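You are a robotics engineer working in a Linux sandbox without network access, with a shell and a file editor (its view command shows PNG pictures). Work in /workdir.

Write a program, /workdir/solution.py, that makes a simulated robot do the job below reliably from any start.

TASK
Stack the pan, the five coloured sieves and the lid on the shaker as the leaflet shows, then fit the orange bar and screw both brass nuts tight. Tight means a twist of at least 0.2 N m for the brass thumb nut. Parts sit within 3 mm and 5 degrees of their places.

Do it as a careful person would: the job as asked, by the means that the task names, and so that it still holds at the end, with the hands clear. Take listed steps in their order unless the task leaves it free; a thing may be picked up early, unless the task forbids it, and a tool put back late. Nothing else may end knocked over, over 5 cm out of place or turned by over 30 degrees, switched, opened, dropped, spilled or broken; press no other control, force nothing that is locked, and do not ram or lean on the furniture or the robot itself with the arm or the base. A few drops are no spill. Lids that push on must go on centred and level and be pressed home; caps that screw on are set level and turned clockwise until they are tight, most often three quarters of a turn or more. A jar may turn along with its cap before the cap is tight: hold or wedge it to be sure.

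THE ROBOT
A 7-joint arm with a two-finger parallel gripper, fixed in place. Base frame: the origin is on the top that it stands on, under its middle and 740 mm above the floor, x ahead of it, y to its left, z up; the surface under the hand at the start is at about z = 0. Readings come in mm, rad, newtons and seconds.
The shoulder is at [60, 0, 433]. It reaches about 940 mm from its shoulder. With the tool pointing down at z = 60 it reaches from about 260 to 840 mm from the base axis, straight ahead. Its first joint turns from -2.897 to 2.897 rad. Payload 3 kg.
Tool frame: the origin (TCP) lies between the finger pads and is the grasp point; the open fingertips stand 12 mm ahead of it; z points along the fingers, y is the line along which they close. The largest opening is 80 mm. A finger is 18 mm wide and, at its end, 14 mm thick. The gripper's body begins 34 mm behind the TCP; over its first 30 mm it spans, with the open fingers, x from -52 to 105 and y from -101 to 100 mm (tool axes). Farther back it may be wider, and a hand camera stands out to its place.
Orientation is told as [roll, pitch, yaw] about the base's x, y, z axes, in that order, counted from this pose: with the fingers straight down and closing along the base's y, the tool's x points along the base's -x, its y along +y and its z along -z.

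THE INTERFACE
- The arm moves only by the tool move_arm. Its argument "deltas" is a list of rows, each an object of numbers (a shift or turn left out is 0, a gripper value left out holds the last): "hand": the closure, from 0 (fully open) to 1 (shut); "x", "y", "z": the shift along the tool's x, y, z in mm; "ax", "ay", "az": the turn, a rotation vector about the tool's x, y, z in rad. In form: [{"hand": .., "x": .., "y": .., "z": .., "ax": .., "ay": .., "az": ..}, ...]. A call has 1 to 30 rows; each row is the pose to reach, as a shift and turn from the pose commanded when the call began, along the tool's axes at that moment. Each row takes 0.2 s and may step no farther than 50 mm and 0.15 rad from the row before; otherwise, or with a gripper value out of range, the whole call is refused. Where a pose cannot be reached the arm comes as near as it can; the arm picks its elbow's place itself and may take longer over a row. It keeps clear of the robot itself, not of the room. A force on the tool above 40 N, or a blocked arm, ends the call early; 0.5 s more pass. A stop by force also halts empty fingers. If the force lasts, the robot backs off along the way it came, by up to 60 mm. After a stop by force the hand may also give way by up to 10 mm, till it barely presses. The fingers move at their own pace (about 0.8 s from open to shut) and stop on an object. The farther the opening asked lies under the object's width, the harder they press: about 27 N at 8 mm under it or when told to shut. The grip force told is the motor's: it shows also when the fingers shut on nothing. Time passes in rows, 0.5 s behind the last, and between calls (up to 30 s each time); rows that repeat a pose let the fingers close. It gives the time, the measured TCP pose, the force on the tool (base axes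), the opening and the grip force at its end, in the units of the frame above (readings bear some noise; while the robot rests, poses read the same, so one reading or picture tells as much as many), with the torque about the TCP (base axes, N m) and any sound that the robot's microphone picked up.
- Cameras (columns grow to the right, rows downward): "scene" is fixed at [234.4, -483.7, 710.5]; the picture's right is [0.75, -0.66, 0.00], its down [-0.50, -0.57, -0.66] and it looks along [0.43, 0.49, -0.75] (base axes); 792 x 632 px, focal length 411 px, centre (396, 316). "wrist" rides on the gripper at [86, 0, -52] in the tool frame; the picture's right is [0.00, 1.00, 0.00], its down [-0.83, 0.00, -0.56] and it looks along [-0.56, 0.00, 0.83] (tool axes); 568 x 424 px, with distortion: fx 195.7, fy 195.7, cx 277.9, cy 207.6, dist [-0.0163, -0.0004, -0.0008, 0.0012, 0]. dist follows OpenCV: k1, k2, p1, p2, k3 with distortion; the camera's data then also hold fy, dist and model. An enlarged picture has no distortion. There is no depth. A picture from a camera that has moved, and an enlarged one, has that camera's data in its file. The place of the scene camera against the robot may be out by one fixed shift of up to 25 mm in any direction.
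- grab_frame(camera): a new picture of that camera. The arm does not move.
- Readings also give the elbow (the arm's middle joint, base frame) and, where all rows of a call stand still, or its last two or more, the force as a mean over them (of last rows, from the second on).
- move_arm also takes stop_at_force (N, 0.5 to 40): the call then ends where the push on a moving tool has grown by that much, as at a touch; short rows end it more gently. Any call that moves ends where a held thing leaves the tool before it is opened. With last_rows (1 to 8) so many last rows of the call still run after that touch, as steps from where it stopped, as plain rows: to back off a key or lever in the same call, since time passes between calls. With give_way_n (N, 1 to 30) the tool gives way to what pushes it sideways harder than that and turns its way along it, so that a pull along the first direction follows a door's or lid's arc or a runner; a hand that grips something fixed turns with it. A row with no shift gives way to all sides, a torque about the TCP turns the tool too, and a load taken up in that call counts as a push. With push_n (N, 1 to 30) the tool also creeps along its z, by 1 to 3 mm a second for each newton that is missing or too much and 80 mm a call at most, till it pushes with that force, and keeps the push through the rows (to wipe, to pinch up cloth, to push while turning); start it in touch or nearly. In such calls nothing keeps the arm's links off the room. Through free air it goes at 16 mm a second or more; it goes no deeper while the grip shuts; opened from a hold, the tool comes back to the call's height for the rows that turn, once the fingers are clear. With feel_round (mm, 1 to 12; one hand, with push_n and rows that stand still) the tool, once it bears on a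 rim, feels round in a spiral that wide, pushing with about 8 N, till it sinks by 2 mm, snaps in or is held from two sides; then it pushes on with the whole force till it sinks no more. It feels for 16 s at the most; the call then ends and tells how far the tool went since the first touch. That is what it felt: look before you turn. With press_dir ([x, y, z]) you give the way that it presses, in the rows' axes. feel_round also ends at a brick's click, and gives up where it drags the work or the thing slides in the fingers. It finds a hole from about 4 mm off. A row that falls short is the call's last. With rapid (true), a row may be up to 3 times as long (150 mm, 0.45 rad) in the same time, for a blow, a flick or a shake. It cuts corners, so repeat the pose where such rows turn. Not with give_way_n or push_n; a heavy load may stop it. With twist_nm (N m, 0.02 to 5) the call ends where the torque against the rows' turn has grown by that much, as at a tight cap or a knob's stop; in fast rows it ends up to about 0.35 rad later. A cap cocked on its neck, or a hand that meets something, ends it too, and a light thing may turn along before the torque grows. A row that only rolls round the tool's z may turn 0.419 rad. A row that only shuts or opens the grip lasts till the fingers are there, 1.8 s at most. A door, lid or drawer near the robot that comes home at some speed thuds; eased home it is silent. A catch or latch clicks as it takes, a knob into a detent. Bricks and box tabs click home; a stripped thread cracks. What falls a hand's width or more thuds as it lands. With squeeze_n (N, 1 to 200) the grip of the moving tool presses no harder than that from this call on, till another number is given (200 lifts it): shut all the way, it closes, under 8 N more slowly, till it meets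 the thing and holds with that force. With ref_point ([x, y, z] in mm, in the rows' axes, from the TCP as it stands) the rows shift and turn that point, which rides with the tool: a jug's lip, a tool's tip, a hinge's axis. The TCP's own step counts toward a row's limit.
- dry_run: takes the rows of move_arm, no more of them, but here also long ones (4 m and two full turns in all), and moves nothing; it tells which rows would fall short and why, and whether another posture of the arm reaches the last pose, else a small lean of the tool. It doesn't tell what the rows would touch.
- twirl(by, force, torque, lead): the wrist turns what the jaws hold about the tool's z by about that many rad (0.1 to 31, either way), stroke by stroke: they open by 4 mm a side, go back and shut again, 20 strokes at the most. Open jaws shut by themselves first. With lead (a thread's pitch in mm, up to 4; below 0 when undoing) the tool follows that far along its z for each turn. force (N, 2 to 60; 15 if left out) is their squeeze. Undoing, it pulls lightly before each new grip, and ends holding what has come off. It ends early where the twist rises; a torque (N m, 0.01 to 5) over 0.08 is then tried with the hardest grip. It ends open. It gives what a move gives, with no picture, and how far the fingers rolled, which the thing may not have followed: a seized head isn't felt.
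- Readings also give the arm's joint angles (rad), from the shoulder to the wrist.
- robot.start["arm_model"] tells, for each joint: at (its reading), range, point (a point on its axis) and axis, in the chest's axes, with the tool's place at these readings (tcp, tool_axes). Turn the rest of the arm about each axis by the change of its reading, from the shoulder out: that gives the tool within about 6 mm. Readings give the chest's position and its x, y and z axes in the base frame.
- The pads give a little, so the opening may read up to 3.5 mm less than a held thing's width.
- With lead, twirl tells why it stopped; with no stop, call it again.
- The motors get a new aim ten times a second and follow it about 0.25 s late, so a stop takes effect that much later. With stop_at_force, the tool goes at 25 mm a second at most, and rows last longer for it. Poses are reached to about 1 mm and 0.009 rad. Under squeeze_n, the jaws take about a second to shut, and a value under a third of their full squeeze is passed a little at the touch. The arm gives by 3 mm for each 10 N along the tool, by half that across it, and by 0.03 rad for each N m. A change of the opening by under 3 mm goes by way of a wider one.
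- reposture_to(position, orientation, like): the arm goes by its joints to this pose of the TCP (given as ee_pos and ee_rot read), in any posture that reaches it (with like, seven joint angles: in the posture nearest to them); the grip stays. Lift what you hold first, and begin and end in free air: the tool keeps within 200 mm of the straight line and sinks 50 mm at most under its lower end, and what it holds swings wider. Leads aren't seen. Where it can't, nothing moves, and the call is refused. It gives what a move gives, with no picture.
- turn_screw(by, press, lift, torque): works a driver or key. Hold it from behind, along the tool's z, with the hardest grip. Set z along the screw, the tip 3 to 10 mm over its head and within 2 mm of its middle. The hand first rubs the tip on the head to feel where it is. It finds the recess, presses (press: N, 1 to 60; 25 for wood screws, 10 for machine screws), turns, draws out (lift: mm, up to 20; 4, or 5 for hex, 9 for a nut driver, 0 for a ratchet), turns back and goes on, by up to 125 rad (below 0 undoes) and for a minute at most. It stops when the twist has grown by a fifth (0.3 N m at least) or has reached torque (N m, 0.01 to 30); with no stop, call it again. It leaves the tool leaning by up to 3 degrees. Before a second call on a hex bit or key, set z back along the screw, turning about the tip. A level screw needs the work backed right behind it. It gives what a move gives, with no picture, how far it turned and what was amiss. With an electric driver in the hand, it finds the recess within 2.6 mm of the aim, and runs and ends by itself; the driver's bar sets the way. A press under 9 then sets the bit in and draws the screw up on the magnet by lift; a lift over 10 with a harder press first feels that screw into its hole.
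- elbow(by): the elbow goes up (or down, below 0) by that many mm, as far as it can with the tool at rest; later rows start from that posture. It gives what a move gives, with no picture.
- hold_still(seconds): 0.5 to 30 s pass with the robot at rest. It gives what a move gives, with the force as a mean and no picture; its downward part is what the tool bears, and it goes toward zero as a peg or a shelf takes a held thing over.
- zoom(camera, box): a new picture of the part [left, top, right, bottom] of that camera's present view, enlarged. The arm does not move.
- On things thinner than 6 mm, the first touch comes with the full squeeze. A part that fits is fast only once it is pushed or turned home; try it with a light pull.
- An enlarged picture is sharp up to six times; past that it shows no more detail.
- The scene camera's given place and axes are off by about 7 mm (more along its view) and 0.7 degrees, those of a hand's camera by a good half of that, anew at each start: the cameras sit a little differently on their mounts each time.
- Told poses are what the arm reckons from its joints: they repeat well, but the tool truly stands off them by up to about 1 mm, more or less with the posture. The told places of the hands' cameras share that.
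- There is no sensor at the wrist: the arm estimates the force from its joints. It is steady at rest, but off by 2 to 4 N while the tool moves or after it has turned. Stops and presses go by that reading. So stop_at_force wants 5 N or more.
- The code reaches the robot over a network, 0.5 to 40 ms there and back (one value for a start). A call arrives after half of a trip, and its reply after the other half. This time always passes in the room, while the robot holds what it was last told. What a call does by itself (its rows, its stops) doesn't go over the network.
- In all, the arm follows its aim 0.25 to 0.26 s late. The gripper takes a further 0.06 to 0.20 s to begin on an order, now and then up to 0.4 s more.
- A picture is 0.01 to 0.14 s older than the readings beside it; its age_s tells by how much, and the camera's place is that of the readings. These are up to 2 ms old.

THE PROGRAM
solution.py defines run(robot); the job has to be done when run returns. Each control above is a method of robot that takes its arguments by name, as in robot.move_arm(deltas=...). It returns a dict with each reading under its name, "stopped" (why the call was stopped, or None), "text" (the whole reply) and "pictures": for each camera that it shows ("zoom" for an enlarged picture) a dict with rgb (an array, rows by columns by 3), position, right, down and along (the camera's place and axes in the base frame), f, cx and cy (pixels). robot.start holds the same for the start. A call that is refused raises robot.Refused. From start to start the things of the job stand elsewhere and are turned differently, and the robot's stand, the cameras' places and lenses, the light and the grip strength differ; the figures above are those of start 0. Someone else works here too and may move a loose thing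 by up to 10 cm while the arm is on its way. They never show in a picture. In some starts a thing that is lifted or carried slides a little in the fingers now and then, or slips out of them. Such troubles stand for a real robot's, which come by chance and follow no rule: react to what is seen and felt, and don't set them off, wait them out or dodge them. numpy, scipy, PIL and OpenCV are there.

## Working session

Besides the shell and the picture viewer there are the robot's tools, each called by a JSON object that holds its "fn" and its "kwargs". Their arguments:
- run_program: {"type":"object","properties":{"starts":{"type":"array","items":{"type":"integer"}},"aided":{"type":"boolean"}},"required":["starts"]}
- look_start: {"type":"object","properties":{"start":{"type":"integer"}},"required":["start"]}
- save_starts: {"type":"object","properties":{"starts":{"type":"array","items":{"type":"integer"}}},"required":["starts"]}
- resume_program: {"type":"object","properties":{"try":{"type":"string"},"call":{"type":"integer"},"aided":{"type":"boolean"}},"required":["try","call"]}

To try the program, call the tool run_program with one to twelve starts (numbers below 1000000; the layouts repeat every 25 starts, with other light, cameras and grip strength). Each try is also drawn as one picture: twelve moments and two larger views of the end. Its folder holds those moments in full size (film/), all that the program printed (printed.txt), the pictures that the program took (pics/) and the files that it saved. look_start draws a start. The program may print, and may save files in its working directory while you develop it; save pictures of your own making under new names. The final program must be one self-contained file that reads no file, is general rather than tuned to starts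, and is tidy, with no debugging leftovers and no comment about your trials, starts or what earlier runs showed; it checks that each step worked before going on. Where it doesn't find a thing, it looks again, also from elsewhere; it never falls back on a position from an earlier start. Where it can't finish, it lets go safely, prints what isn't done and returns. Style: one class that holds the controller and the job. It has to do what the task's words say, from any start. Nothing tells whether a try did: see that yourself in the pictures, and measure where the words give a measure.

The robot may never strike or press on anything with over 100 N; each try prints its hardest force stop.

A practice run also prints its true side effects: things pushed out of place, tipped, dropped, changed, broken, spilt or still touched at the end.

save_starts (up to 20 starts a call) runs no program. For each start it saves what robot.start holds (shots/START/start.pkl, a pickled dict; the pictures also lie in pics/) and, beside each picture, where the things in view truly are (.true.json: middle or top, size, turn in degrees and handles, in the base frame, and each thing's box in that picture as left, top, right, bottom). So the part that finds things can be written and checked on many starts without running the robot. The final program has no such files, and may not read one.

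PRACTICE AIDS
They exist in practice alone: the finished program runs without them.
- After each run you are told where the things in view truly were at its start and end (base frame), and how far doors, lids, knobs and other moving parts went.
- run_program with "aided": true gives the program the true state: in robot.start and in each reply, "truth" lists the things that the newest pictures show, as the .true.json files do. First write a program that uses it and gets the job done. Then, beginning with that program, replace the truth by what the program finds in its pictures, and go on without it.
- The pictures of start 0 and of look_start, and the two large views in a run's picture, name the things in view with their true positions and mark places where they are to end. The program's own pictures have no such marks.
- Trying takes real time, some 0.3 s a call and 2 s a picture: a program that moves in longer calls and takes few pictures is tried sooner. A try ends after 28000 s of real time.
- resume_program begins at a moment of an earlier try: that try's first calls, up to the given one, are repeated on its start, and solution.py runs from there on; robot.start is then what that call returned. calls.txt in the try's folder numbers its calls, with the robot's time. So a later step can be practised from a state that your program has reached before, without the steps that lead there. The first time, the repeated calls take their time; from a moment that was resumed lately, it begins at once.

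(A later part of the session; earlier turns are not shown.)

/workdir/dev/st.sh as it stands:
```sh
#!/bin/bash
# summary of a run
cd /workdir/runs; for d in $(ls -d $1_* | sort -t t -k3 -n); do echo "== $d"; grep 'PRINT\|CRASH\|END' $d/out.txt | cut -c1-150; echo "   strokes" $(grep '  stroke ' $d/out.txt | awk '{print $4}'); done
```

{"fn": "run_program", "kwargs": {"starts": [310,321,312,306]}}

```text
start 310: the program ran to its end; ended at 43 s after 35 calls; force stops 0; side effects: none; picture: runs/044_start310/film.png
truly, at the start (base frame, mm): sieve pan middle [654.0, -397.0, 15.0], turned -65.0 degrees; blue sieve middle [248.0, 35.0, 15.0], turned -59.0 degrees; green sieve middle [682.0, -227.0, 15.0], turned -49.0 degrees; yellow sieve middle [409.0, -34.0, 15.0], turned -11.0 degrees; red sieve middle [399.0, -287.0, 15.0], turned -37.0 degrees; black sieve middle [358.0, 131.0, 15.0], turned 72.0 degrees; sieve lid middle [463.0, -421.0, 14.0], turned 142.0 degrees; clamp bar middle [579.0, -83.0, 6.0], turned -46.0 degrees; brass thumb nut middle [850.0, -224.0, 7.0], turned -85.0 degrees; brass thumb nut middle [783.0, -353.0, 7.0], turned 87.0 degrees
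truly, at the end (base frame, mm): sieve pan middle [654.0, -397.0, 15.0], turned -65.0 degrees; blue sieve middle [248.0, 35.0, 15.0], turned -59.0 degrees; green sieve middle [682.0, -227.0, 15.0], turned -49.0 degrees; yellow sieve middle [409.0, -34.0, 15.0], turned -11.0 degrees; red sieve middle [352.0, -234.0, 15.0], turned -32.0 degrees; black sieve middle [358.0, 131.0, 15.0], turned 72.0 degrees; sieve lid middle [463.0, -421.0, 14.0], turned 142.0 degrees; clamp bar middle [579.0, -83.0, 6.0], turned -46.0 degrees; brass thumb nut middle [850.0, -224.0, 7.0], turned -85.0 degrees; brass thumb nut middle [783.0, -353.0, 7.0], turned 87.0 degrees; bearing bar middle [737.0, -433.0, 15.0], turned -45.0 degrees; bearing bar middle [771.0, -467.0, 15.0], turned -45.0 degrees; black thumb nut middle [838.0, -385.0, 7.0], turned -45.0 degrees; black thumb nut middle [880.0, -343.0, 7.0], turned -45.0 degrees; drip pan middle [813.0, -552.0, 9.0], turned -45.0 degrees; paint chute middle [880.0, -491.0, 9.0], turned -45.0 degrees

start 321: the program ran to its end; ended at 45 s after 35 calls; force stops 0; side effects: none; picture: runs/044_start321/film.png
truly, at the start (base frame, mm): sieve pan middle [390.0, -362.0, 15.0], turned 61.0 degrees; blue sieve middle [211.0, 34.0, 15.0], turned -72.0 degrees; green sieve middle [608.0, -154.0, 15.0], turned 62.0 degrees; yellow sieve middle [321.0, -42.0, 15.0], turned -80.0 degrees; red sieve middle [482.0, -5.0, 15.0], turned -93.0 degrees; black sieve middle [349.0, 133.0, 15.0], turned 76.0 degrees; sieve lid middle [620.0, -321.0, 14.0], turned -10.0 degrees; clamp bar middle [760.0, -220.0, 6.0], turned 164.0 degrees; brass thumb nut middle [462.0, -298.0, 7.0], turned -136.0 degrees; brass thumb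 nut middle [492.0, -506.0, 7.0], turned -179.0 degrees
truly, at the end (base frame, mm): sieve pan middle [346.0, -359.0, 15.0], turned 63.0 degrees; green sieve middle [608.0, -154.0, 15.0], turned 62.0 degrees; yellow sieve middle [321.0, -42.0, 15.0], turned -80.0 degrees; red sieve middle [482.0, -5.0, 15.0], turned -93.0 degrees; black sieve middle [349.0, 133.0, 15.0], turned 76.0 degrees; sieve lid middle [620.0, -321.0, 14.0], turned -10.0 degrees; clamp bar middle [760.0, -220.0, 6.0], turned 164.0 degrees; brass thumb nut middle [462.0, -298.0, 7.0], turned -136.0 degrees; brass thumb nut middle [492.0, -506.0, 7.0], turned -179.0 degrees; bearing bar middle [701.0, -397.0, 15.0], turned -45.0 degrees; bearing bar middle [735.0, -431.0, 15.0], turned -45.0 degrees; black thumb nut middle [803.0, -350.0, 7.0], turned -45.0 degrees

start 312: the program ran to its end; ended at 48 s after 35 calls; force stops 0; side effects: none; picture: runs/044_start312/film.png
truly, at the start (base frame, mm): sieve pan middle [306.0, 786.0, 15.0], turned 36.0 degrees; blue sieve middle [-45.0, 263.0, 15.0], turned 26.0 degrees; green sieve middle [332.0, 575.0, 15.0], turned -45.0 degrees; yellow sieve middle [316.0, 352.0, 15.0], turned -178.0 degrees; red sieve middle [108.0, 298.0, 15.0], turned 53.0 degrees; black sieve middle [-170.0, 388.0, 15.0], turned 54.0 degrees; sieve lid middle [219.0, 677.0, 14.0], turned 18.0 degrees; clamp bar middle [48.0, 528.0, 6.0], turned 26.0 degrees; brass thumb nut middle [457.0, 462.0, 7.0], turned 45.0 degrees; brass thumb nut middle [476.0, 601.0, 7.0], turned 116.0 degrees
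truly, at the end (base frame, mm): sieve pan middle [306.0, 786.0, 15.0], turned 36.0 degrees; blue sieve middle [-45.0, 263.0, 15.0], turned 26.0 degrees; yellow sieve middle [316.0, 352.0, 15.0], turned -178.0 degrees; red sieve middle [108.0, 298.0, 15.0], turned 53.0 degrees; black sieve middle [-170.0, 388.0, 15.0], turned 54.0 degrees; sieve lid middle [219.0, 677.0, 14.0], turned 18.0 degrees; clamp bar middle [48.0, 528.0, 6.0], turned 26.0 degrees; brass thumb nut middle [457.0, 462.0, 7.0], turned 45.0 degrees; black thumb nut middle [385.0, 838.0, 7.0], turned 45.0 degrees; black thumb nut middle [343.0, 880.0, 7.0], turned 45.0 degrees; bearing bar middle [433.0, 737.0, 15.0], turned 45.0 degrees; bearing bar middle [467.0, 771.0, 15.0], turned 45.0 degrees; paste hopper middle [414.0, 958.0, 16.0], turned 45.0 degrees; paint chute middle [491.0, 880.0, 9.0], turned 45.0 degrees; sieve leaflet middle [11.0, 716.0, 133.0], turned 46.0 degrees; drip pan middle [552.0, 813.0, 9.0], turned 45.0 degrees

start 306: the program ran to its end; ended at 44 s after 35 calls; force stops 0; side effects: none; picture: runs/044_start306/film.png
truly, at the start (base frame, mm): sieve pan middle [284.0, -763.0, 15.0], turned -78.0 degrees; blue sieve middle [16.0, -456.0, 15.0], turned -30.0 degrees; green sieve middle [-7.0, -658.0, 15.0], turned -68.0 degrees; yellow sieve middle [296.0, -292.0, 15.0], turned 86.0 degrees; red sieve middle [27.0, -311.0, 15.0], turned 134.0 degrees; black sieve middle [187.0, -273.0, 15.0], turned -85.0 degrees; sieve lid middle [260.0, -628.0, 14.0], turned -54.0 degrees; clamp bar middle [293.0, -461.0, 6.0], turned -70.0 degrees; brass thumb nut middle [78.0, -783.0, 7.0], turned 125.0 degrees; brass thumb nut middle [161.0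, -616.0, 7.0], turned -43.0 degrees
truly, at the end (base frame, mm): sieve pan middle [284.0, -763.0, 15.0], turned -78.0 degrees; blue sieve middle [16.0, -456.0, 15.0], turned -30.0 degrees; green sieve middle [-7.0, -658.0, 15.0], turned -68.0 degrees; yellow sieve middle [296.0, -292.0, 15.0], turned 86.0 degrees; sieve lid middle [260.0, -628.0, 14.0], turned -54.0 degrees; clamp bar middle [293.0, -461.0, 6.0], turned -70.0 degrees; brass thumb nut middle [78.0, -783.0, 7.0], turned 125.0 degrees; brass thumb nut middle [161.0, -616.0, 7.0], turned -43.0 degrees; black thumb nut middle [270.0, -865.0, 7.0], turned -90.0 degrees; bearing bar middle [165.0, -827.0, 15.0], turned -90.0 degrees; black thumb nut middle [330.0, -865.0, 7.0], turned -90.0 degrees; bearing bar middle [165.0, -875.0, 15.0], turned -90.0 degrees; paste hopper middle [335.0, -970.0, 16.0], turned -90.0 degrees; paint chute middle [225.0, -970.0, 9.0], turned -90.0 degrees; drip pan middle [135.0, -965.0, 9.0], turned -90.0 degrees; sieve leaflet middle [482.0, -426.0, 133.0], turned -90.0 degrees
```

```bash
cd /workdir/dev && ./st.sh 044; grep '40 N' ../runs/044_*/out.txt | cut -c1-330; cat ../runs/044_*/printed.txt | head; grep -h 'look_at_seat/' ../runs/044_*/out.txt | cut -c1-150
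```

```text
== 044_start306
  44.1 CRASH Traceback (most recent call last):
  44.1 END grip 0 real 59 shaker [ 155.  -459.9] -90.0
   strokes
== 044_start310
  43.1 CRASH Traceback (most recent call last):
  43.1 END grip 0 real 60 shaker [ 470.4  -180.46] -44.9
   strokes
== 044_start312
  47.5 CRASH Traceback (most recent call last):
  47.5 END grip 0 real 59 shaker [179.52 469.95] 45.1
   strokes
== 044_start321
  45.2 CRASH Traceback (most recent call last):
  45.2 END grip 0 real 55 shaker [ 435.01 -144.99] -45.0
   strokes
```

```bash
grep -A16 CRASH /workdir/runs/044_start310/out.txt; cd /workdir/dev; ls; cat s3_job.py
```

```text
  43.1 CRASH Traceback (most recent call last):
  File "solution.py", line 1666, in run
    try: s.work()
         ~~~~~~^^
  File "solution.py", line 1583, in work
    if not self.persist(self.fit, target):
           ~~~~~~~~~~~~^^^^^^^^^^^^^^^^^^
  File "solution.py", line 1558, in persist
    step(*arguments)
    ~~~~^^^^^^^^^^^^
  File "solution.py", line 1662, in fit
    say('FIT',target.name); return super().fit(target)
                                   ~~~~~~~~~~~^^^^^^^^
  File "solution.py", line 1479, in fit
    way = self.approach(part, lambda seen: self.plan_grasp(seen, target.pose))
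  File "solution.py", line 1361, in approach
    seen, planned = self.examine(part), part.pose
a.png
arm.py
b.png
ba.py
build.sh
col.pkl
col2.pkl
d1.py
d2.py
d3.py
e1.py
e10.py
e11.py
e12.py
e13.py
e14.py
e15.py
e16.py
e17.py
e2.py
e3.py
e3h.py
e4.py
e5.py
e6.py
e7.py
e8.py
e9.py
ed.py
geo.py
he0.npy
kin.py
lay.pkl
lib0.py
m0.png
m18.png
m9.png
mont.py
p1.py
p2.py
p3.py
pano.py
s0_head.py
s1_vision.py
s2_arm.py
s3_job.py
s3_v026.py
s3_v030.py
s3_v038.py
shk.pkl
show.py
show2.py
st.sh
sv.py
t1.py
t10.py
t11.py
t12.py
t13.py
t14.py
t15.py
t16.py
t17.py
t18.py
t19.py
t2.py
t20.py
t21.py
t22.py
t23.py
t24.py
t25.py
t26.py
t27.py
t28.py
t29.py
t3.py
t30.py
t31.py
t32.py
t33.py
t4.py
t5.py
t6.py
t7.py
t8.py
t9.py
tmp.py
util.py
w.sh
# ------------------------------------------------------------------------------------- the job

Setback = RuntimeError  # a step didn't work out and may be tried again
ATTEMPTS = 12
FIRM_GRIP, LIGHT_GRIP = 33, 15  # N
STROKE_START = -3.3     # the last joint's angle at which each stroke on a nut begins
SWINGS = (0, 0.15, -0.15, 0.3, -0.3, 0.5, -0.5, 0.75, -0.75)
# Tool places (x, y, z, yaw) in the shaker's frame from which the wrist camera overlooks the bench.
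LOOKOUTS = [(0, -100, 420, 1.57), (60, 0, 330, 3.14), (0, 60, 400, -1.9), (0, 0, 330, 0.3)]


class SieveStacker:
    """Controls the robot and does the job."""

    def __init__(self, robot):
        self.robot = robot
        self.held = None       # the part in the hand; its pose is in the tool frame
        self.loose = []        # the parts known to lie about
        self.fitted = []       # the parts that sit in their places
        self.shunned = []      # postures to which no way was found
        self.last_seat = None  # the seat where a part may have been left
        self.shaker = None
        self.drift = np.zeros(2)  # how far the stack's axis is off for each mm below the studs
        self.fixtures = STAND  # balls that the arm must keep clear of
        self.leaflet = self.clutter = np.zeros((0, 4))
        self.note(robot.start)
        self.lens = make_view(robot.start["pictures"]["wrist"])
        self.mount = self.told_mount = inverse(self.tool) @ camera_pose(self.lens)

    # --- moving

    def note(self, reply, may_stop=False):
        """Keeps a reply's readings and tells whether the call was stopped."""
        self.tool = shift(*reply["ee_pos"])
        self.tool[:3, :3] = Rotation.from_euler("xyz", reply["ee_rot"]).as_matrix()
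        self.tool = self.tool @ FINGERS_DOWN
        self.joints = np.array(reply["joint angles"])
        self.opening = reply["gripper_width"]
        self.twist = reply["ft_torque"][2]
        stopped = reply["stopped"]
        if self.held and (self.opening < 0.5 or "left the tool" in (stopped or "")):
            name, self.held = self.held.name, None
            raise Setback(f"the {name} slipped out of the fingers")
        if stopped and not may_stop:
            raise Setback(stopped)
        return bool(stopped)

    def move(self, goal, pace=25.0, **guard):
        """Takes the tool straight to the goal, pace mm a row; tells whether the guard ended it."""
        step = step_between(self.tool, goal)
        count = min(30, int(max(np.linalg.norm(step[:3]) / pace,
                                np.linalg.norm(step[3:]) * 200 / pace)) + 1)
        rows = [dict(zip(("x", "y", "z", "ax", "ay", "az"), (step * i / count).tolist()))
                for i in range(1, count + 1)]
        stopped = self.note(self.robot.move_arm(deltas=rows, **guard), may_stop=bool(guard))
        if not stopped and distance(self.tool, goal) > 12:
            raise Setback("the arm fell short of its goal")
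        return stopped

    def ease_down(self, goal):
        """Comes down to the goal in stages, each of which corrects the error of the last."""
        for height in (10, 6, 3, 0):
            if self.move(shift(z=height) @ goal, pace=4, stop_at_force=9):
                raise Setback("the hand met something on its way down")

    def roll(self, angle, sink=0.0):
        """Rolls the hand about its axis while it sinks by so much."""
        count = int(abs(angle) / 0.4) + 1
        rows = [{"az": angle * i / count, "z": sink * i / count} for i in range(1, count + 1)]
        self.note(self.robot.move_arm(deltas=rows), may_stop=True)

    def set_fingers(self, opening, squeeze=200):
        rows = [{"hand": 1 - opening / 80}] * 3
        self.note(self.robot.move_arm(deltas=rows, squeeze_n=squeeze))

    def travel(self, goal):
        """Takes the arm through free air to a posture."""
        for joints in self.route(goal):
            tool = link_poses(joints)[6]
            angles = Rotation.from_matrix((tool @ FINGERS_DOWN)[:3, :3]).as_euler("xyz")
            self.note(self.robot.reposture_to(
                position=tool[:3, 3].tolist(), orientation=angles.tolist(), like=joints.tolist()))

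    # --- planning

    def obstacles(self, apart_from=None):
        return np.concatenate([self.fixtures, self.leaflet] + [
            bulk(part) for part in self.loose + self.fitted if part is not apart_from])

    def judge(self, opening, apart_from=None):
        """A function that gives the cost of a path's nearness to things; too near is infinite."""
        body, balls = make_body(opening), self.obstacles(apart_from)
        is_finger = np.arange(len(body.links)) < 4
        floor, comfort = np.where(is_finger, -20, 0), np.where(is_finger, 10, 20)

        def crowding(path):
            gaps = np.min([clearances(body, joints, balls, floor) for joints in path], 0)
            if gaps.min() < 2 or not within_range(np.array(path)):
                return np.inf
            near = cdist(self.clutter[:, :3], link_poses(path[0])[6:, :3, 3])[:, 0] < 140
            if near.any():
                gaps = np.minimum(gaps, clearances(body, path[0], self.clutter[near], floor))
            return ((comfort - gaps).clip(0) ** 2 / comfort).sum()

        return crowding

    def plan(self, ways, opening, apart_from=None):
        """The best of some ways, with the posture in which to begin it; None if none is clear.

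        A way is a cost and the tool poses that lead in straight lines up to the work.
        """
        crowding, best = self.judge(opening, apart_from), SimpleNamespace(cost=np.inf)
        trials = [(cost + 10 * abs(swing), poses, swing)
                  for cost, poses in ways for swing in SWINGS]
        for least, poses, swing in sorted(trials, key=lambda trial: trial[0]):
            if least > best.cost - 1:
                break
            for joints in postures(poses[-1], swing):
                slack = np.minimum(joints - JOINT_LOW, JOINT_HIGH - joints)
                cost = (least + abs(joints - self.joints).sum() / 2 + 6 * joints[2] ** 2
                        + 20 * (0.2 - slack).clip(0).sum())
                if cost + crowding([joints]) >= best.cost:
                    continue
                path = [joints]
                for pose in poses[-2::-1]:
                    path += follow(path[-1], pose)
                cost += crowding(path) + 2 * abs(np.diff(path, axis=0)).sum()
                cost += 40 * sum(abs(path[-1] - other).max() < 0.4 for other in self.shunned)
                if cost < best.cost and distance(link_poses(path[-1])[6], poses[0]) < 1:
                    best = SimpleNamespace(cost=cost, poses=poses, joints=path[-1], opening=opening)
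        return best if best.cost < np.inf else None

    def waypoints(self, goal):
        """Postures through which the arm might go from where it is to the goal."""
        points = list(np.linspace(self.joints, goal, 5)[1:-1])
        for end in (self.joints, goal):
            tool = link_poses(end)[6]
            points += [joints for swing in SWINGS for joints in postures(tool, swing)]
            lifts = [(0, 0, z - tool[2, 3]) for z in (130, 220, 320) if z > tool[2, 3]]
            points += [follow(end, shift(*way) @ tool)[-1] for way in [*lifts, *ring(80, 20, 6)]]
        if self.shaker is not None:
            for place in lattice(span(250, 125), [-240, -130, 0, 130], [110, 200, 320]):
                for joints in postures(self.shaker @ shift(*place) @ turn(z=2) @ FINGERS_DOWN, 0):
                    points += [np.r_[joints[:6], end[6]] for end in (self.joints, goal)]
        return [joints for joints in points if within_range(joints)]

    def leg_costs(self, nodes):
        """The cost of each leg between postures; a load is best carried low and over bare bench."""
        shares = np.linspace(0, 1, 7)[:, None, None, None]
        tools = link_poses(nodes[:, None] * (1 - shares) + nodes * shares)[6]
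        places = tools[..., :3, 3]
        bow = np.linalg.norm(places - places[0] * (1 - shares) - places[-1] * shares, axis=-1)
        sag = np.minimum(places[0, ..., 2], places[-1, ..., 2]) - places[..., 2]
        risk = np.ones(bow.shape)
        if self.held:
            places = (tools @ self.held.pose[:, 3])[..., :3]
            x, y, z = np.moveaxis(apply(inverse(self.shaker), places), -1, 0)
            risk += z / 150 + 6 * ((abs(x) < 150) & (abs(y) < 110))
            for part in self.loose:
                risk += np.linalg.norm(places[..., :2] - part.pose[:2, 3], axis=-1) < 70
        lengths = np.linalg.norm(np.diff(places, axis=0), axis=-1)
        costs = (lengths * (risk[1:] + risk[:-1]) / 2).sum(0) + 40 * cdist(nodes, nodes) + 150
        return np.where((bow.max(0) < 150) & (sag.max(0) < 35), costs, np.inf)

    def route(self, goal, retreat=0.1):
        """The postures by which the arm gets to the goal without touching anything.

        Where either end is close to something, the gap is to widen by retreat for each mm gone.
        """
        body, balls = make_body(self.opening, self.held), self.obstacles()

        def gaps(joints):
            return clearances(body, joints, balls, SHAPES["sieve"]["height"])

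        def length(start, end):
            return np.linalg.norm((end - start) * [700, 700, 400, 500, 250, 250, 110])

        margins = [(end, gaps(end) - 3) for end in (self.joints, goal)]

        def is_clear(joints):
            needed = np.minimum(*(gap + retreat * length(end, joints) for end, gap in margins))
            return (gaps(joints) >= needed.clip(None, 16)).all()

        @cache
        def is_blocked(leg):
            start, end = nodes[list(leg)]
            passed = np.linspace(start, end, int(length(start, end) / 14) + 2)
            return not all(map(is_clear, np.random.default_rng(0).permutation(passed)))

        nodes = np.array([self.joints, goal] + list(filter(is_clear, self.waypoints(goal))))
        costs = self.leg_costs(nodes)
        while True:
            totals, onward = dijkstra(costs, indices=1, return_predecessors=True)
            if np.isinf(totals[0]):
                break
            stops = [0]
            while stops[-1] != 1:
                stops.append(onward[stops[-1]])
            blocked = next(filter(is_blocked, zip(stops, stops[1:])), None)
            if blocked is None:
                return nodes[stops[1:]]
            costs[blocked] = costs[blocked[::-1]] = np.inf
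        if retreat:
            return self.route(goal, retreat=0)
        self.shunned.append(goal)
        raise Setback("there is no clear way for the arm")

    def plan_delivery(self, shape, in_hand, seat):
        """How to bring a part in from the side, over its seat and down on it."""
        if tilt_of(in_hand @ FINGERS_DOWN) > 0.7:
            return None
        ways = []
        for spin, side in itertools.product(same_looks(shape), (-1, 1)):
            work = seat @ spin @ inverse(in_hand)
            above = shift(z=max(30, shape["overlap"] + 18)) @ work
            gate = shift(*self.shaker[:3, 1] * side * 125) @ above
            behind = max(0, apply(inverse(self.shaker), gate[:3, 3])[1] + 125)
            ways.append((behind / 50, [gate, above, work]))
        return self.plan(ways, shape["gape"])

    def plan_grasp(self, part, seat):
        """How to take hold of a part, if possible in a way that lets it go straight to its seat."""
        ways = []
        for x, y, z in part.shape["grips"]:
            delivery = self.plan_delivery(part.shape, inverse(fingertips_at(x, y, z)), seat)
            onward = min(delivery.cost, 40) if delivery else 40
            places = [spin @ shift(x, y, z) for spin in same_looks(part.shape, part.rest)]
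            ways += approaches(part, places, onward + abs(x) / 3)
        return self.plan(ways, part.shape["gape"], part)

    def plan_touch(self, part):
        """How to bring the fingertips to one of a part's handholds."""
        length, width = part.shape["half"]
        for hold, opening in handholds(part):
            ways = []
            for x, flip in itertools.product(span(length - width, 40), (0, np.pi)):
                places = [shift(x) @ turn(z=yaw) @ hold @ turn(z=flip) for yaw in span(3, 0.3)]
                ways += approaches(part, places, abs(x) / 3)
            way = self.plan(ways, opening, part)
            if way:
                return way
        return None

    def plan_slide(self, part, way, seat):
        """A shift by which the hand, come this way, can draw a part to where it can be grasped."""
        own, things = bulk(part)[:, :2], np.concatenate([self.obstacles(), self.clutter])
        crowding, options = self.judge(way.opening), []
        for direction in ring(1, 0, 24):
            pulls = direction * np.arange(0, 140, 15)[:, None]
            room = np.array([(cdist(own + pull[:2], things[:, :2]) - things[:, 3]).min()
                             for pull in pulls])
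            is_clear = np.minimum.accumulate(room) > min(room[0] - 1, 10)
            costs = awkwardness(part.pose[:3, 3] + pulls, room) + pulls @ direction / 60
            options += list(zip(costs[is_clear], pulls[is_clear]))[1::2]
        down = follow(self.joints, way.poses[-1])[-1]
        for _, pull in sorted(options, key=lambda option: option[0]):
            path = follow(down, shift(*pull) @ way.poses[-1])
            moved = make_part(part.name, shift(*pull) @ part.pose, rest=part.rest)
            if crowding(path) < crowding([down]) + 8 and self.plan_grasp(moved, seat):
                return shift(*pull)
        return None

    def free_spots(self, shape, near):
< truncated lines 372-498 >
...        if not self.visit(*lookout):
                continue
            view = self.panorama()
            for part in find_parts(view, area, wanted):
                x, y, _ = abs(apply(inverse(self.shaker), part.pose[:3, 3]))
                if x > 100 or y > 60:
                    sightings.append(part)
            self.loose = distinct(sightings)
            grid, bare, covered = bench_map(view, area)
            if not len(self.leaflet):
                self.leaflet = leaflet_balls(grid, bare, covered, yaw_of(self.shaker))
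            if lookout is LOOKOUTS[0]:
                known = [shaker_bulk(self.shaker)] + list(map(bulk, self.loose + self.fitted))
                self.clutter = clutter_balls(grid, covered, view.eye, np.concatenate(known))
            if not wanted - Counter(part.name for part in self.loose):
                return

    def search(self, name):
        """Looks closely at all that might be a fallen part, and gives the likeliest, or None."""
        shape, found = SHAPES[form_of(name)], []
        ledges = [part.pose[2, 3] + part.shape["face"]
                  for part in self.fitted if part.name != "nut"]
        areas = [((self.shaker @ shift(z=z), 110, 70), 3) for z in [SEAT_Z] + ledges[-2:]]
        areas.append(((self.shaker, 520, 450), 16))
        known = [part for part in self.loose + self.fitted if part.doubt < 0.35]

        def is_new(pose):
            return all(distance(pose, part.pose) > 10 for part in known)

        for lookout in LOOKOUTS:
            if not self.visit(*lookout):
                continue
            view = self.panorama()
            for area, count in areas:
                for guess in filter(is_new, part_guesses(shape, view, area, count)):
                    part = self.examine(make_part(name, guess))
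                    if part and part.doubt < 0.33 and is_new(part.pose):
                        if part.doubt < 0.2:
                            return part
                        found.append(part)
        return min(found, key=lambda part: part.doubt, default=None)

    # --- the steps of the job

    def seats(self):
        """The parts in the order of their fitting, each with its place."""
        places = [(name, 0, SEAT_Z + NEST_PITCH * level) for level, name in enumerate(STACK)]
        places += [("bar", 0, BAR_Z), ("nut", -ROD_X, THREAD_START), ("nut", ROD_X, THREAD_START)]
        return [make_part(name, self.shaker @ shift(x, 0, z) @ shift(*self.drift * (STUD_TOP - z)))
                for name, x, z in places]

    def unfitted(self):
        return [part.name for part in self.seats()[len(self.fitted):]]

    def look_at_seat(self, target):
        """The part's pose if it lies on or near its seat, else None."""
        x, y, z = target.shape["grips"][0]
        way = self.plan_delivery(target.shape, inverse(fingertips_at(x, y, z + 20)), target.pose)
        if way is None:
            return None
        self.set_fingers(target.shape["gape"])
        self.travel(way.joints)
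        self.move(way.poses[1], stop_at_force=8)
        pose = self.measure(target.name, shift(z=5) @ target.pose, 12, 10, 0.3, on_studs=True)
        self.move(way.poses[0])
        return pose

    def find(self, target):
        """Where the part for a seat is. Each vain trip lessens the trust in a doubtful sighting."""
        if all(part.name != target.name for part in self.loose):
            self.survey()
        pose = self.look_at_seat(target) if self.last_seat is target else None
        if pose is None:
            self.last_seat = None
        else:
            self.loose.insert(0, make_part(target.name, pose, doubt=0.1))
        for part in self.loose:
            if part.name == target.name and part.doubt * len(self.shunned) < 0.4:
                return part
        self.loose = [part for part in self.loose if part.name != target.name]
        part = self.search(target.name)
        if part is None:
            raise Setback(f"the {target.name} is nowhere to be seen")
        self.loose.append(part)
        return part

    def forget(self, part):
        self.loose = [other for other in self.loose if other is not part]

    def approach(self, part, planner):
        """Hovers over a part, planning anew until it is seen to lie as was thought.

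        Gives the way down to it, or None if the planner finds none.
        """
        for _ in range(3):
            way = planner(part)
            if way is None:
                return None
            self.set_fingers(part.shape["gape"])
            self.travel(way.joints)
            seen, planned = self.examine(part), part.pose
            if seen is None:
                break
            vars(part).update(vars(seen))
            if (abs(step_between(planned, part.pose)) < [4, 4, 4, 0.04, 0.04, 0.04]).all():
                way.poses = part.pose @ inverse(planned) @ way.poses
                return way
        self.shunned.append(way.joints)
        raise Setback(f"the {part.name} isn't where it was seen")

    def slide_clear(self, part, seat):
        """Draws a part that the fingers can't get round to a handier spot, with their tips."""
        way = self.approach(part, self.plan_touch)
        self.forget(part)
        pull = way and self.plan_slide(part, way, seat)
        if pull is None:
            self.shunned.append(self.joints)
            raise Setback(f"the hand can't get at the {part.name}")
        press = shift(z=-2.5) @ way.poses[-1]
        self.set_fingers(way.opening)
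        self.ease_down(shift(z=6) @ press)
        self.move(press, pace=1.5)
        if self.move(pull @ press, stop_at_force=25):
            raise Setback(f"the {part.name} caught on something")
        self.lift(HOVER)

    def pick_up(self, part, way):
        hover, work = way.poses
        near = shift(*(hover - work)[:3, 3] / 8) @ work
        if self.move(near, stop_at_force=8) or self.move(work, stop_at_force=8):
            raise Setback(f"the hand met something on its way to the {part.name}")
        self.set_fingers(0)
        if not max(0.5, part.shape["width"] - 4) < self.opening < part.shape["width"] + 4:
            raise Setback(f"the fingers didn't close on the {part.name}")
        self.forget(part)
        self.held = make_part(part.name, inverse(self.tool) @ part.pose)
        self.move(hover)

    def release(self):
        part, self.held = self.held, None
        self.set_fingers(part.shape["gape"])

    def lift(self, height):
        """Raises the hand. A held part that doesn't follow a light pull is fast, and is let go."""
        goal = shift(z=height) @ self.tool
        if self.held and self.move(shift(z=8) @ self.tool, pace=1.5, stop_at_force=12):
            self.release()
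        self.move(goal, pace=5 if self.held else 25)

    def set_down(self):
        """Puts the held part on a free spot of the bench, as nearly upright as the hand can."""
        part, ways = self.held, []
        lean = np.arctan2(part.pose[0, 2], -part.pose[2, 2])
        possible = np.clip(lean, min(LEANS), max(LEANS))

        def hand():
            return inverse(part.pose) if abs(lean - possible) < 0.15 else fingertips_at(
                0, 0, 2, possible)

        spots = self.free_spots(part.shape, self.tool)[:40:5]
        for (cost, spot), yaw in itertools.product(spots, span(3, 0.5)):
            work = spot @ turn(z=yaw) @ hand()
            ways.append((cost, [shift(z=HOVER) @ work, work]))
        way = self.plan(ways, part.shape["gape"])
        if way is None:
            raise Setback(f"there is no room to put the {part.name} down")
        spot = levelled(way.poses[-1] @ inverse(hand()), 0)
        self.travel(way.joints)
        if lean == possible:
            self.measure_held()
        self.move(shift(z=8) @ spot @ hand(), stop_at_force=8)
        self.move(spot @ hand(), pace=1.5, stop_at_force=7)
        self.release()
        self.loose.insert(0, make_part(part.name, spot))
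        self.lift(HOVER)

    def lower_onto(self, target):
        """Leaves the held part in its seat, trying a little to each side if it catches."""
        overlap = target.shape["overlap"]
        for offset in np.r_[np.zeros((1, 3)), ring(1.1, 0, 4)]:
            self.measure_held()
            work = shift(*offset) @ target.pose @ inverse(self.held.pose)
            self.ease_down(shift(z=overlap + 2) @ work)
            self.move(shift(z=-0.3) @ work, pace=1.5, stop_at_force=9)
            if sits_at(self.measure_held(on_studs=True), target, play=overlap / 2):
                self.release()
            self.lift(30)
            if not self.held:
                return
        raise Setback(f"the {target.name} didn't go down into its place")

    def deliver(self, target, way):
        """Takes the held part along a planned way to its seat and leaves it there."""
        gate, above, work = way.poses
        target.pose = work @ self.held.pose
        self.travel(way.joints)
        pose = self.measure_held()
        if tilt_of(pose) > 0.1 or distance(pose, gate @ inverse(work) @ target.pose) > 9:
            raise Setback(f"the {target.name} has shifted in the fingers")
        self.last_seat = target
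        self.move(above)
        self.lower_onto(target)
        if not sits_at(self.measure(target.name, target.pose, 2, 5, 0.08, on_studs=True), target):
            raise Setback(f"the {target.name} doesn't sit in its place")
        if target.name in STACK:
            self.move(gate)

    def fit(self, target):
        """Fetches a part and puts it in its place, changing the grip on it if need be."""
        for _ in range(6):
            if self.held:
                way = self.plan_delivery(target.shape, self.held.pose, target.pose)
                if way:
                    self.deliver(target, way)
                    return
                self.set_down()
            part, way = self.find(target), None
            if not sits_at(part.pose, target):
                way = self.approach(part, lambda seen: self.plan_grasp(seen, target.pose))
            if sits_at(part.pose, target):
                self.forget(part)
                return
            if way:
                self.pick_up(part, way)
            else:
                self.slide_clear(part, target.pose)
        raise Setback(f"no grip on the {target.name} lets it reach its place")

    def stroke(self, nut, angle, squeeze, steps=1):
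        """Turns a nut clockwise, in steps.

        Gives the greatest twist felt, and whether the nut stood so fast that its knurls prised
        the fingers apart as they slid round it.
        """
        self.roll(STROKE_START - self.joints[6])
        grip = shift(*apply(nut.pose, nut.shape["grips"][0]) + [0, 0, 12])
        if distance(self.tool, grip) > 1.2:
            self.move(grip @ turn(z=yaw_of(self.tool @ FINGERS_DOWN)) @ FINGERS_DOWN, pace=4)
        sink = np.clip(nut.pose[2, 3] - NUT_Z, 0, THREAD_PITCH * angle / (2 * np.pi))
        twists, openings = [self.twist], []
        self.set_fingers(0, squeeze)
        for _ in range(steps):
            self.roll(angle / steps, sink / steps)
            twists.append(self.twist)
            openings.append(self.opening)
        self.set_fingers(nut.shape["gape"])
        nut.pose = shift(z=-sink) @ nut.pose
        # The reading drifts as the wrist rolls, so it counts from those with the fingers open.
        twist = (twists - np.linspace(twists[0], self.twist, steps + 1)).max()
        return twist, (openings - np.minimum.accumulate(openings)).max() > 0.35

    def gauge(self, nut):
        """Sees how high a nut is on its stud."""
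        pose = self.measure("nut", nut.pose, 1, 9, 0.01, on_studs=True)
        if pose is None:
            raise Setback("the nut can't be made out on its stud")
        nut.pose = levelled(nut.pose, max(pose[2, 3], NUT_Z))

    def tighten(self, nut):
        """Runs a nut down its stud and twists it until the fingers slide round it."""
        grip = shift(*nut.shape["grips"][0]) @ shift(z=12) @ FINGERS_DOWN
        works = [nut.pose @ spin @ grip for spin in same_looks(nut.shape)]
        way = self.plan([(0, [shift(z=30) @ work, work]) for work in works], nut.shape["gape"], nut)
        if way is None:
            raise Setback("the hand can't get at the nut to turn it")
        self.set_fingers(nut.shape["gape"])
        self.travel(way.joints)
        self.ease_down(way.poses[-1])
        while nut.pose[2, 3] > NUT_Z + 1:
            self.stroke(nut, 5.0, LIGHT_GRIP)
        signs = []
        for _ in range(6):
            for _ in range(3):
                self.stroke(nut, 1.5, FIRM_GRIP)  # brisk strokes draw it tighter than slow ones
            twist, stood_fast = self.stroke(nut, 0.9, FIRM_GRIP, steps=12)
            signs.append((twist > 1.5 * NUT_TORQUE, stood_fast))
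            is_tight = all(signs[-1]) or np.sum(signs) >= 4
            if is_tight:
                break
        self.lift(35)
        self.gauge(nut)
        if not is_tight or nut.pose[2, 3] > NUT_Z + 1.2:
            raise Setback("the nut isn't tight yet")

    def back_off(self):
        """Gets the hand out of whatever it was doing."""
        if not self.held:
            self.set_fingers(max(self.opening, min(self.opening + 12, 40)))
            self.loose = []
        if self.tool[2, 3] < STUD_TOP + 40:
            self.lift(40)

    def persist(self, step, *arguments):
        """Tries a step until it works; tells whether it did."""
        self.shunned = []
        for _ in range(ATTEMPTS):
            try:
                step(*arguments)
                return True
            except (Setback, self.robot.Refused) as trouble:
                print(f"Setback: {trouble}")
            with suppress(Setback, self.robot.Refused):
                self.back_off()
        return False

    def withdraw(self):
        """Puts down whatever is in the hand and takes the hand clear of everything."""
        if self.held:
            with suppress(Setback, self.robot.Refused):
                self.set_down()
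        if self.held:
            self.move(shift(z=12 - self.tool[2, 3]) @ self.tool, stop_at_force=7)
            self.release()
        self.lift(80)

    def work(self):
        """Does as much of the job as can be done, and says what is left."""
        if not self.persist(self.take_bearings):
            print("Nothing is done: the shaker wasn't found.")
            return
        undone = []
        for target in self.seats():
            if not self.persist(self.fit, target):
                undone += [f"the {name} isn't fitted" for name in self.unfitted()]
                break
            self.fitted.append(target)
            if target.name == "nut" and not self.persist(self.tighten, target):
                undone.append("a nut isn't tight")
        self.persist(self.withdraw)
        print(f"Not done: {', '.join(undone)}." if undone else "The stack is built and clamped.")


def run(robot):
    SieveStacker(robot).work()
```

```bash
grep -A30 CRASH /workdir/runs/044_start310/out.txt | tail -18; cd /workdir/dev; cat d2.py e17.py
```

```text
  File "solution.py", line 1479, in fit
    way = self.approach(part, lambda seen: self.plan_grasp(seen, target.pose))
  File "solution.py", line 1361, in approach
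    seen, planned = self.examine(part), part.pose
                    ~~~~~~~~~~~~^^^^^^
  File "solution.py", line 1656, in examine
    r=super().examine(part); p=SC[0]; LOG[-1].update(name=part.name,expected=part.pose,pose=p.pose,quality=1-p.doubt)
  File "solution.py", line 1185, in examine
    part = scrutinize(part, view)
  File "solution.py", line 1613, in scrutinize
    SC[0]=_scr(*a); return SC[0]
          ~~~~^^^^
  File "solution.py", line 667, in scrutinize
    best = tried(part.pose, part.rest, 6, 3, 0.05)
  File "solution.py", line 664, in tried
    pose, quality = locate(part.shape, view, pose, freedom.ravel(), is_round(part.shape))
                    ~~~~~~^^^^^^^^^^^^^^^^^^^^^^^^^^^^^^^^^^^^^^^^^^^^^^^^^^^^^^^^^^^^^^^
TypeError: locate() takes 4 positional arguments but 5 were given


import pickle, time, traceback, builtins, sys
np.set_printoptions(precision=2,suppress=True,linewidth=200)
OUT=open('out.txt','w'); LOG=[]; ME=[]
def say(*a): builtins.print(f"{ME[0].t if ME else 0:6.1f}",*a,file=OUT,flush=True)
SEEN=Counter()
def print(*a):
    say('PRINT',*a); SEEN[str(a[0])]+=1
    if 'nowhere' in str(a[0]) or SEEN[str(a[0])]>3 and 'slipped' not in str(a[0]): raise KeyError('give up')
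def rel(T):
    s=ME[0]; L=inverse(s.shaker)@T if s.shaker is not None else T
    return f"({L[0,3]:.1f},{L[1,3]:.1f},{L[2,3]:.1f}|z {L[0,2]:.3f},{L[1,2]:.3f},{L[2,2]:.1f}|x {np.degrees(np.arctan2(L[1,0],L[0,0])):.0f})"
_locate=locate; LAST=[None]
def locate(shape,view,expected,freedom):
    r=_locate(shape,view,expected,freedom); LAST[0]=r; return r
_scr=scrutinize; SC=[None]
def scrutinize(*a):
    SC[0]=_scr(*a); return SC[0]
class Dev(SieveStacker):
    t=0
    def note(self,reply,*a,**k):
        self.t=reply['time_s']; self.reply=reply
        try: return super().note(reply,*a,**k)
        finally:
            tx=reply['text']
            if reply['stopped'] or any(w in tx for w in('reach','leant','thud','crack','rolled')): say('  NOTE',sys._getframe(1).f_code.co_name,rel(self.tool) if ME else '',reply['force'],self.opening,self.joints if '40 N' in tx else '','|'.join(l for l in tx.split('\n') if l.split(':')[0] not in reply or l.startswith(('stopped','sound')))[:260])
    def enlarge(self,box):
        v=super().enlarge(box); d={k:x for k,x in vars(v).items() if k not in('slopes','rgb')}
        f=sys._getframe(1); names=[]
        while f: names.append(f.f_code.co_name); f=f.f_back
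        d.update(rgb=v.rgb.astype(np.uint8),tag=[n for n in names if n in vars(SieveStacker) and n not in('look','measure','work','fit','persist')],mount=self.mount,opening=self.opening,t=self.t); LOG.append(d); return v
    def measure(self,name,expected,*a,**k):
        r=super().measure(name,expected,*a,**k); p,q=LAST[0]; LOG[-1].update(name=name,expected=expected,pose=p,quality=q,args=a)
        say('  meas',len(LOG)-1,'/'.join(LOG[-1]['tag'][:3]),name,f"q{q:.2f}",rel(p),'d',step_between(expected,p)[:3].round(1)); return r
    def plan(self,ways,*a,**k):
        t=time.time(); r=super().plan(ways,*a,**k); who=sys._getframe(1).f_code.co_name
        if who!='visit' and sys._getframe(2).f_code.co_name!='plan_grasp' or r is None: say(' plan',who,f"{time.time()-t:.1f}s",r and (f"{r.cost:.1f}",rel(r.poses[0]),rel(r.poses[-1]),str(r.joints)))
        return r
    def route(self,goal,**k):
        t=time.time(); r=super().route(goal,**k)
        if k: say('  LAX')
        if len(r)>1 or time.time()-t>2: say('  route',f"{time.time()-t:.1f}s",*[rel(link_poses(q)[6]) for q in r[:-1]])
        return r
    def travel(self,goal):
        super().travel(goal); e=np.linalg.norm(link_poses(goal)[:,:3,3]-link_poses(self.joints)[:,:3,3],axis=1)
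        if e.max()>8: say('  posture off',e.round(0),self.joints-goal)
    def survey(self,*a):
        t=time.time(); super().survey(*a); say(' survey',f"{time.time()-t:.1f}s",*[p.name+rel(p.pose).split('|')[0]+(f" tilt {tilt_of(p.pose):.2f}" if tilt_of(p.pose)>.02 else '')+')' for p in self.loose],'leaflet',apply(inverse(self.shaker),self.leaflet[:,:3].mean(0)).round() if len(self.leaflet) else None,'clutter',len(self.clutter))
    def move(self,goal,*a,**k):
        r=super().move(goal,*a,**k); who=sys._getframe(1).f_code.co_name
        if who in('lower_onto','slide_clear'): say('   mv',who,(step_between(goal,self.tool)*[1,1,1,1e3,1e3,1e3]).round(1),self.reply['force'],self.opening)
        return r
    def stroke(self,nut,angle,sq,steps=1):
        r=super().stroke(nut,angle,sq,steps)
        if steps>1: say('  stroke',angle,'%.2f%s'%(r[0],'+' if r[1] else '-'),rel(self.tool).split('|')[0])
        return r
    def pick_up(self,*a):
        super().pick_up(*a); self.grip=max(self.grip,self.reply['finger_force'])
    grip=0
    def examine(self,part):
        r=super().examine(part); p=SC[0]; LOG[-1].update(name=part.name,expected=part.pose,pose=p.pose,quality=1-p.doubt)
        if r or sys._getframe(1).f_code.co_name!='search': say('  exam',len(LOG)-1,sys._getframe(1).f_code.co_name,part.name,f"q{1-p.doubt:.2f}",bool(r),rel(p.pose),'d',step_between(part.pose,p.pose)[:3].round(1))
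        return r
    def take_bearings(self):
        super().take_bearings(); say(' bearings mount',step_between(self.told_mount,self.mount)*[1,1,1,1e3,1e3,1e3],'drift',self.drift*201,'q %.2f'%LAST[0][1],rel(LAST[0][0]))
    def fit(self,target):
        say('FIT',target.name); return super().fit(target)
def run(robot):
    if 'wrist' not in robot.start['pictures']: robot.start['pictures']=robot.grab_frame(camera='wrist')['pictures']
    s=Dev(robot); ME.append(s); t=time.time()
    try: s.work()
    except Exception: say('CRASH',traceback.format_exc())
    say('END grip',s.grip,'real',round(time.time()-t),'shaker',s.shaker[:2,3],np.degrees(yaw_of(s.shaker)).round(1))
    pickle.dump((s.shaker,LOG),open('log.pkl','wb'))
    pickle.dump({k:v for k,v in vars(s).items() if k not in('robot','lens','reply','view')},open('state.pkl','wb'))
# harness: false alarms at the seat
class Mess(Dev):
    def measure_held(s,on_studs=False):
        t=s.last_seat
        if on_studs and not hasattr(t,'messed') and t.name in('nut','bar','lid','pan','red'):
            t.messed=1; raise Setback('TEST blind '+t.name)
        return super().measure_held(on_studs)
    def lower_onto(s,t):
        super().lower_onto(t)
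        if t.name in('bar','lid','pan','black') and not hasattr(t,'m2'):
            t.m2=1; raise Setback('TEST alarm '+t.name)
Dev=Mess
```

```bash
cd /workdir/dev; sed -n 255,400p s3_job.py
```

```text
        down = follow(self.joints, way.poses[-1])[-1]
        for _, pull in sorted(options, key=lambda option: option[0]):
            path = follow(down, shift(*pull) @ way.poses[-1])
            moved = make_part(part.name, shift(*pull) @ part.pose, rest=part.rest)
            if crowding(path) < crowding([down]) + 8 and self.plan_grasp(moved, seat):
                return shift(*pull)
        return None

    def free_spots(self, shape, near):
        """Places on the bare bench, with their costs, where a part is easy to get at."""
        spots = apply(self.shaker, lattice(span(260, 20), span(260, 20), 0))
        things = np.concatenate([self.obstacles(), self.clutter])
        room = cdist(spots[:, :2], things[:, :2]).min(1) - shape["half"][0]
        costs = awkwardness(spots, room) + np.linalg.norm(spots - near[:3, 3], axis=1) / 30
        return [(costs[i], shift(*spots[i])) for i in np.argsort(costs) if room[i] > 15]

    # --- looking

    def mounted(self, view, tool):
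        view.tool = tool
        place_camera(view, tool @ self.mount)
        return view

    def enlarge(self, box):
        reply = self.robot.zoom(camera="wrist", box=[int(edge) for edge in box])
        view = make_view(reply["pictures"]["zoom"])
        tool = camera_pose(view) @ inverse(self.told_mount)
        tool[:3, 3] = self.tool[:3, 3]
        view.hand = [(np.array(low) - 1.0, np.array(high) + 1.0)
                     for _, low, high, _ in finger_blocks(self.opening) + ARM_BLOCKS[:1]]
        return self.mounted(view, tool)

    def look(self, points):
        """An enlarged wrist picture that takes in the points."""
        pixels = project(self.mounted(self.lens, self.tool), points)
        size = np.array(self.lens.rgb.shape[1::-1])
        low, high = pixels.min(0).clip(0, size), pixels.max(0).clip(0, size)
        half = size * np.clip(((high - low) / size).max(), 1 / 6, 1) / 2
        middle = ((low + high) / 2).clip(half, size - half)
        return self.enlarge(np.r_[middle - half, middle + half])

    def panorama(self):
        """A sharp picture of all that the wrist camera sees ahead of the fingers."""
        return stitched([self.enlarge([left, top, left + 190, top + 142])
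                         for top in (0, 126) for left in (189, 11, 367)])

    def measure(self, name, expected, sideways, upward, tilt, on_studs=False):
        """A part's pose, if a new picture shows it within this leeway of the expected one."""
        shape = SHAPES[form_of(name)]
        x, y = np.add(shape["half"], sideways)
        view = self.look(apply(expected, lattice([-x, x], [-y, y], [0, shape["height"]])))
        pose, quality = locate(dict(shape, holes=[]) if on_studs else shape, view, expected,
                               leeway(shape, sideways, upward, tilt))
        return pose if quality > LEAST_QUALITY else None

    def examine(self, part):
        """A part as a new picture shows it, if it lies in any way about where expected."""
        x, y = np.add(part.shape["half"], 12)
        view = self.look(apply(footing(part), lattice([-x, x], [-y, y], [0, 30])))
        part = scrutinize(part, view)
        like = identify(form_of(part.name), part.pose, view, self.unfitted())
        return part if part.doubt < 1 - LEAST_QUALITY and like and like.name == part.name else None

    def measure_held(self, on_studs=False):
        """Sees how the held part sits in the fingers."""
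        for slide, tilt in ((5, 0.08), (12, 0.3), (18, 0.7)):
            pose = self.measure(self.held.name, self.tool @ self.held.pose, slide, slide, tilt,
                                on_studs)
            if pose is not None:
                self.held.pose = inverse(self.tool) @ pose
                return pose
            self.note(self.robot.hold_still(seconds=0.5))
        raise Setback(f"the {self.held.name} can't be made out in the fingers")

    def visit(self, x, y, z, yaw, yaw_leeway=0.9):
        """Takes the hand to a place in the shaker's frame; tells whether it can get there."""
        place = self.shaker @ shift(x, y, z)
        way = self.plan([(12 * abs(extra), [place @ turn(z=yaw + extra) @ FINGERS_DOWN])
                         for extra in span(yaw_leeway, 0.15)], self.opening)
        if way:
            self.travel(way.joints)
        return bool(way)

    def seek_shaker(self):
        """Finds the shaker roughly, turning the arm to look round if need be."""
        scene = make_view(self.robot.grab_frame(camera="scene")["pictures"]["scene"])
        first = self.joints.copy()
        for swivel in (0, 0.7, -0.7, 1.4, -1.4):
            if swivel and within_range(first + np.eye(7)[0] * swivel):
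                self.travel(first + np.eye(7)[0] * swivel)
            whole = self.enlarge([0, 0, *self.lens.rgb.shape[1::-1]])
            pose = find_shaker([whole, scene], np.zeros(3), 900)
            if pose is not None:
                return pose
        raise Setback("the shaker is nowhere to be seen")

    def set_shaker(self, pose):
        """Takes a pose for the shaker's, turned so that the robot stands on its -y side."""
        self.shaker = levelled(pose, 0) @ turn(z=np.pi * (apply(inverse(pose), SHOULDER)[1] > 0))
        self.fixtures = np.concatenate([STAND, shaker_bulk(self.shaker)])

    def take_bearings(self):
        """Measures where the shaker stands and how the wrist camera sits on the hand."""
        self.set_shaker(self.seek_shaker())
        self.visit(*LOOKOUTS[0])
        view = self.look(apply(self.shaker, lattice([-110, 110], [-50, 50], [0, STUD_TOP])))
        closer = find_shaker([view], self.shaker[:3, 3], 180)
        if closer is not None:
            self.set_shaker(closer)
        views = [view]
        for x, rolls in ((-ROD_X, (-3.15, -1.58, 0, 1.57)), (ROD_X, (1.57, 0, -1.58, -3.15))):
            self.visit(x, 0, STUD_TOP + 38, yaw_of(inverse(self.shaker) @ self.tool @ FINGERS_DOWN))
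            for angle in rolls:
                self.roll(angle - self.joints[6])
                extent = np.r_[ring(55, SEAT_Z, 8), ring(20, STUD_TOP, 8, x)]
                views.append(self.look(apply(self.shaker, extent)))
        result = calibrate(views, self.told_mount, self.shaker)
        if result is None:
            raise Setback("the shaker can't be made out well enough")
        self.mount = result[0]
        self.set_shaker(result[1] @ shift(z=STUD_TOP))

        # The arm's reckoning drifts with its posture, so the ring is measured from down there.
        self.visit(0, -60, 90, np.pi / 2)
        view = self.look(apply(self.shaker, ring(50, SEAT_Z + 5, 8)))
        foot, quality = locate(SHAPES["shaker"], view, self.shaker, (4, 4, 0.5, 1e-4, 1e-4, 1e-4))
        if quality < LEAST_QUALITY:
            raise Setback("the shaker's ring isn't where it should be")
        self.drift = apply(inverse(self.shaker), foot[:3, 3])[:2] / (STUD_TOP - SEAT_Z)

    def survey(self):
        """Looks over the bench, from one lookout after another, until no part is missing."""
        area, sightings = (self.shaker, 520, 380), []
        wanted = Counter(self.unfitted())
        for lookout in LOOKOUTS:
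            if not self.visit(*lookout):
                continue
            view = self.panorama()
            for part in find_parts(view, area, wanted):
                x, y, _ = abs(apply(inverse(self.shaker), part.pose[:3, 3]))
                if x > 100 or y > 60:
                    sightings.append(part)
            self.loose = distinct(sightings)
            grid, bare, covered = bench_map(view, area)
            if not len(self.leaflet):
                self.leaflet = leaflet_balls(grid, bare, covered, yaw_of(self.shaker))
```

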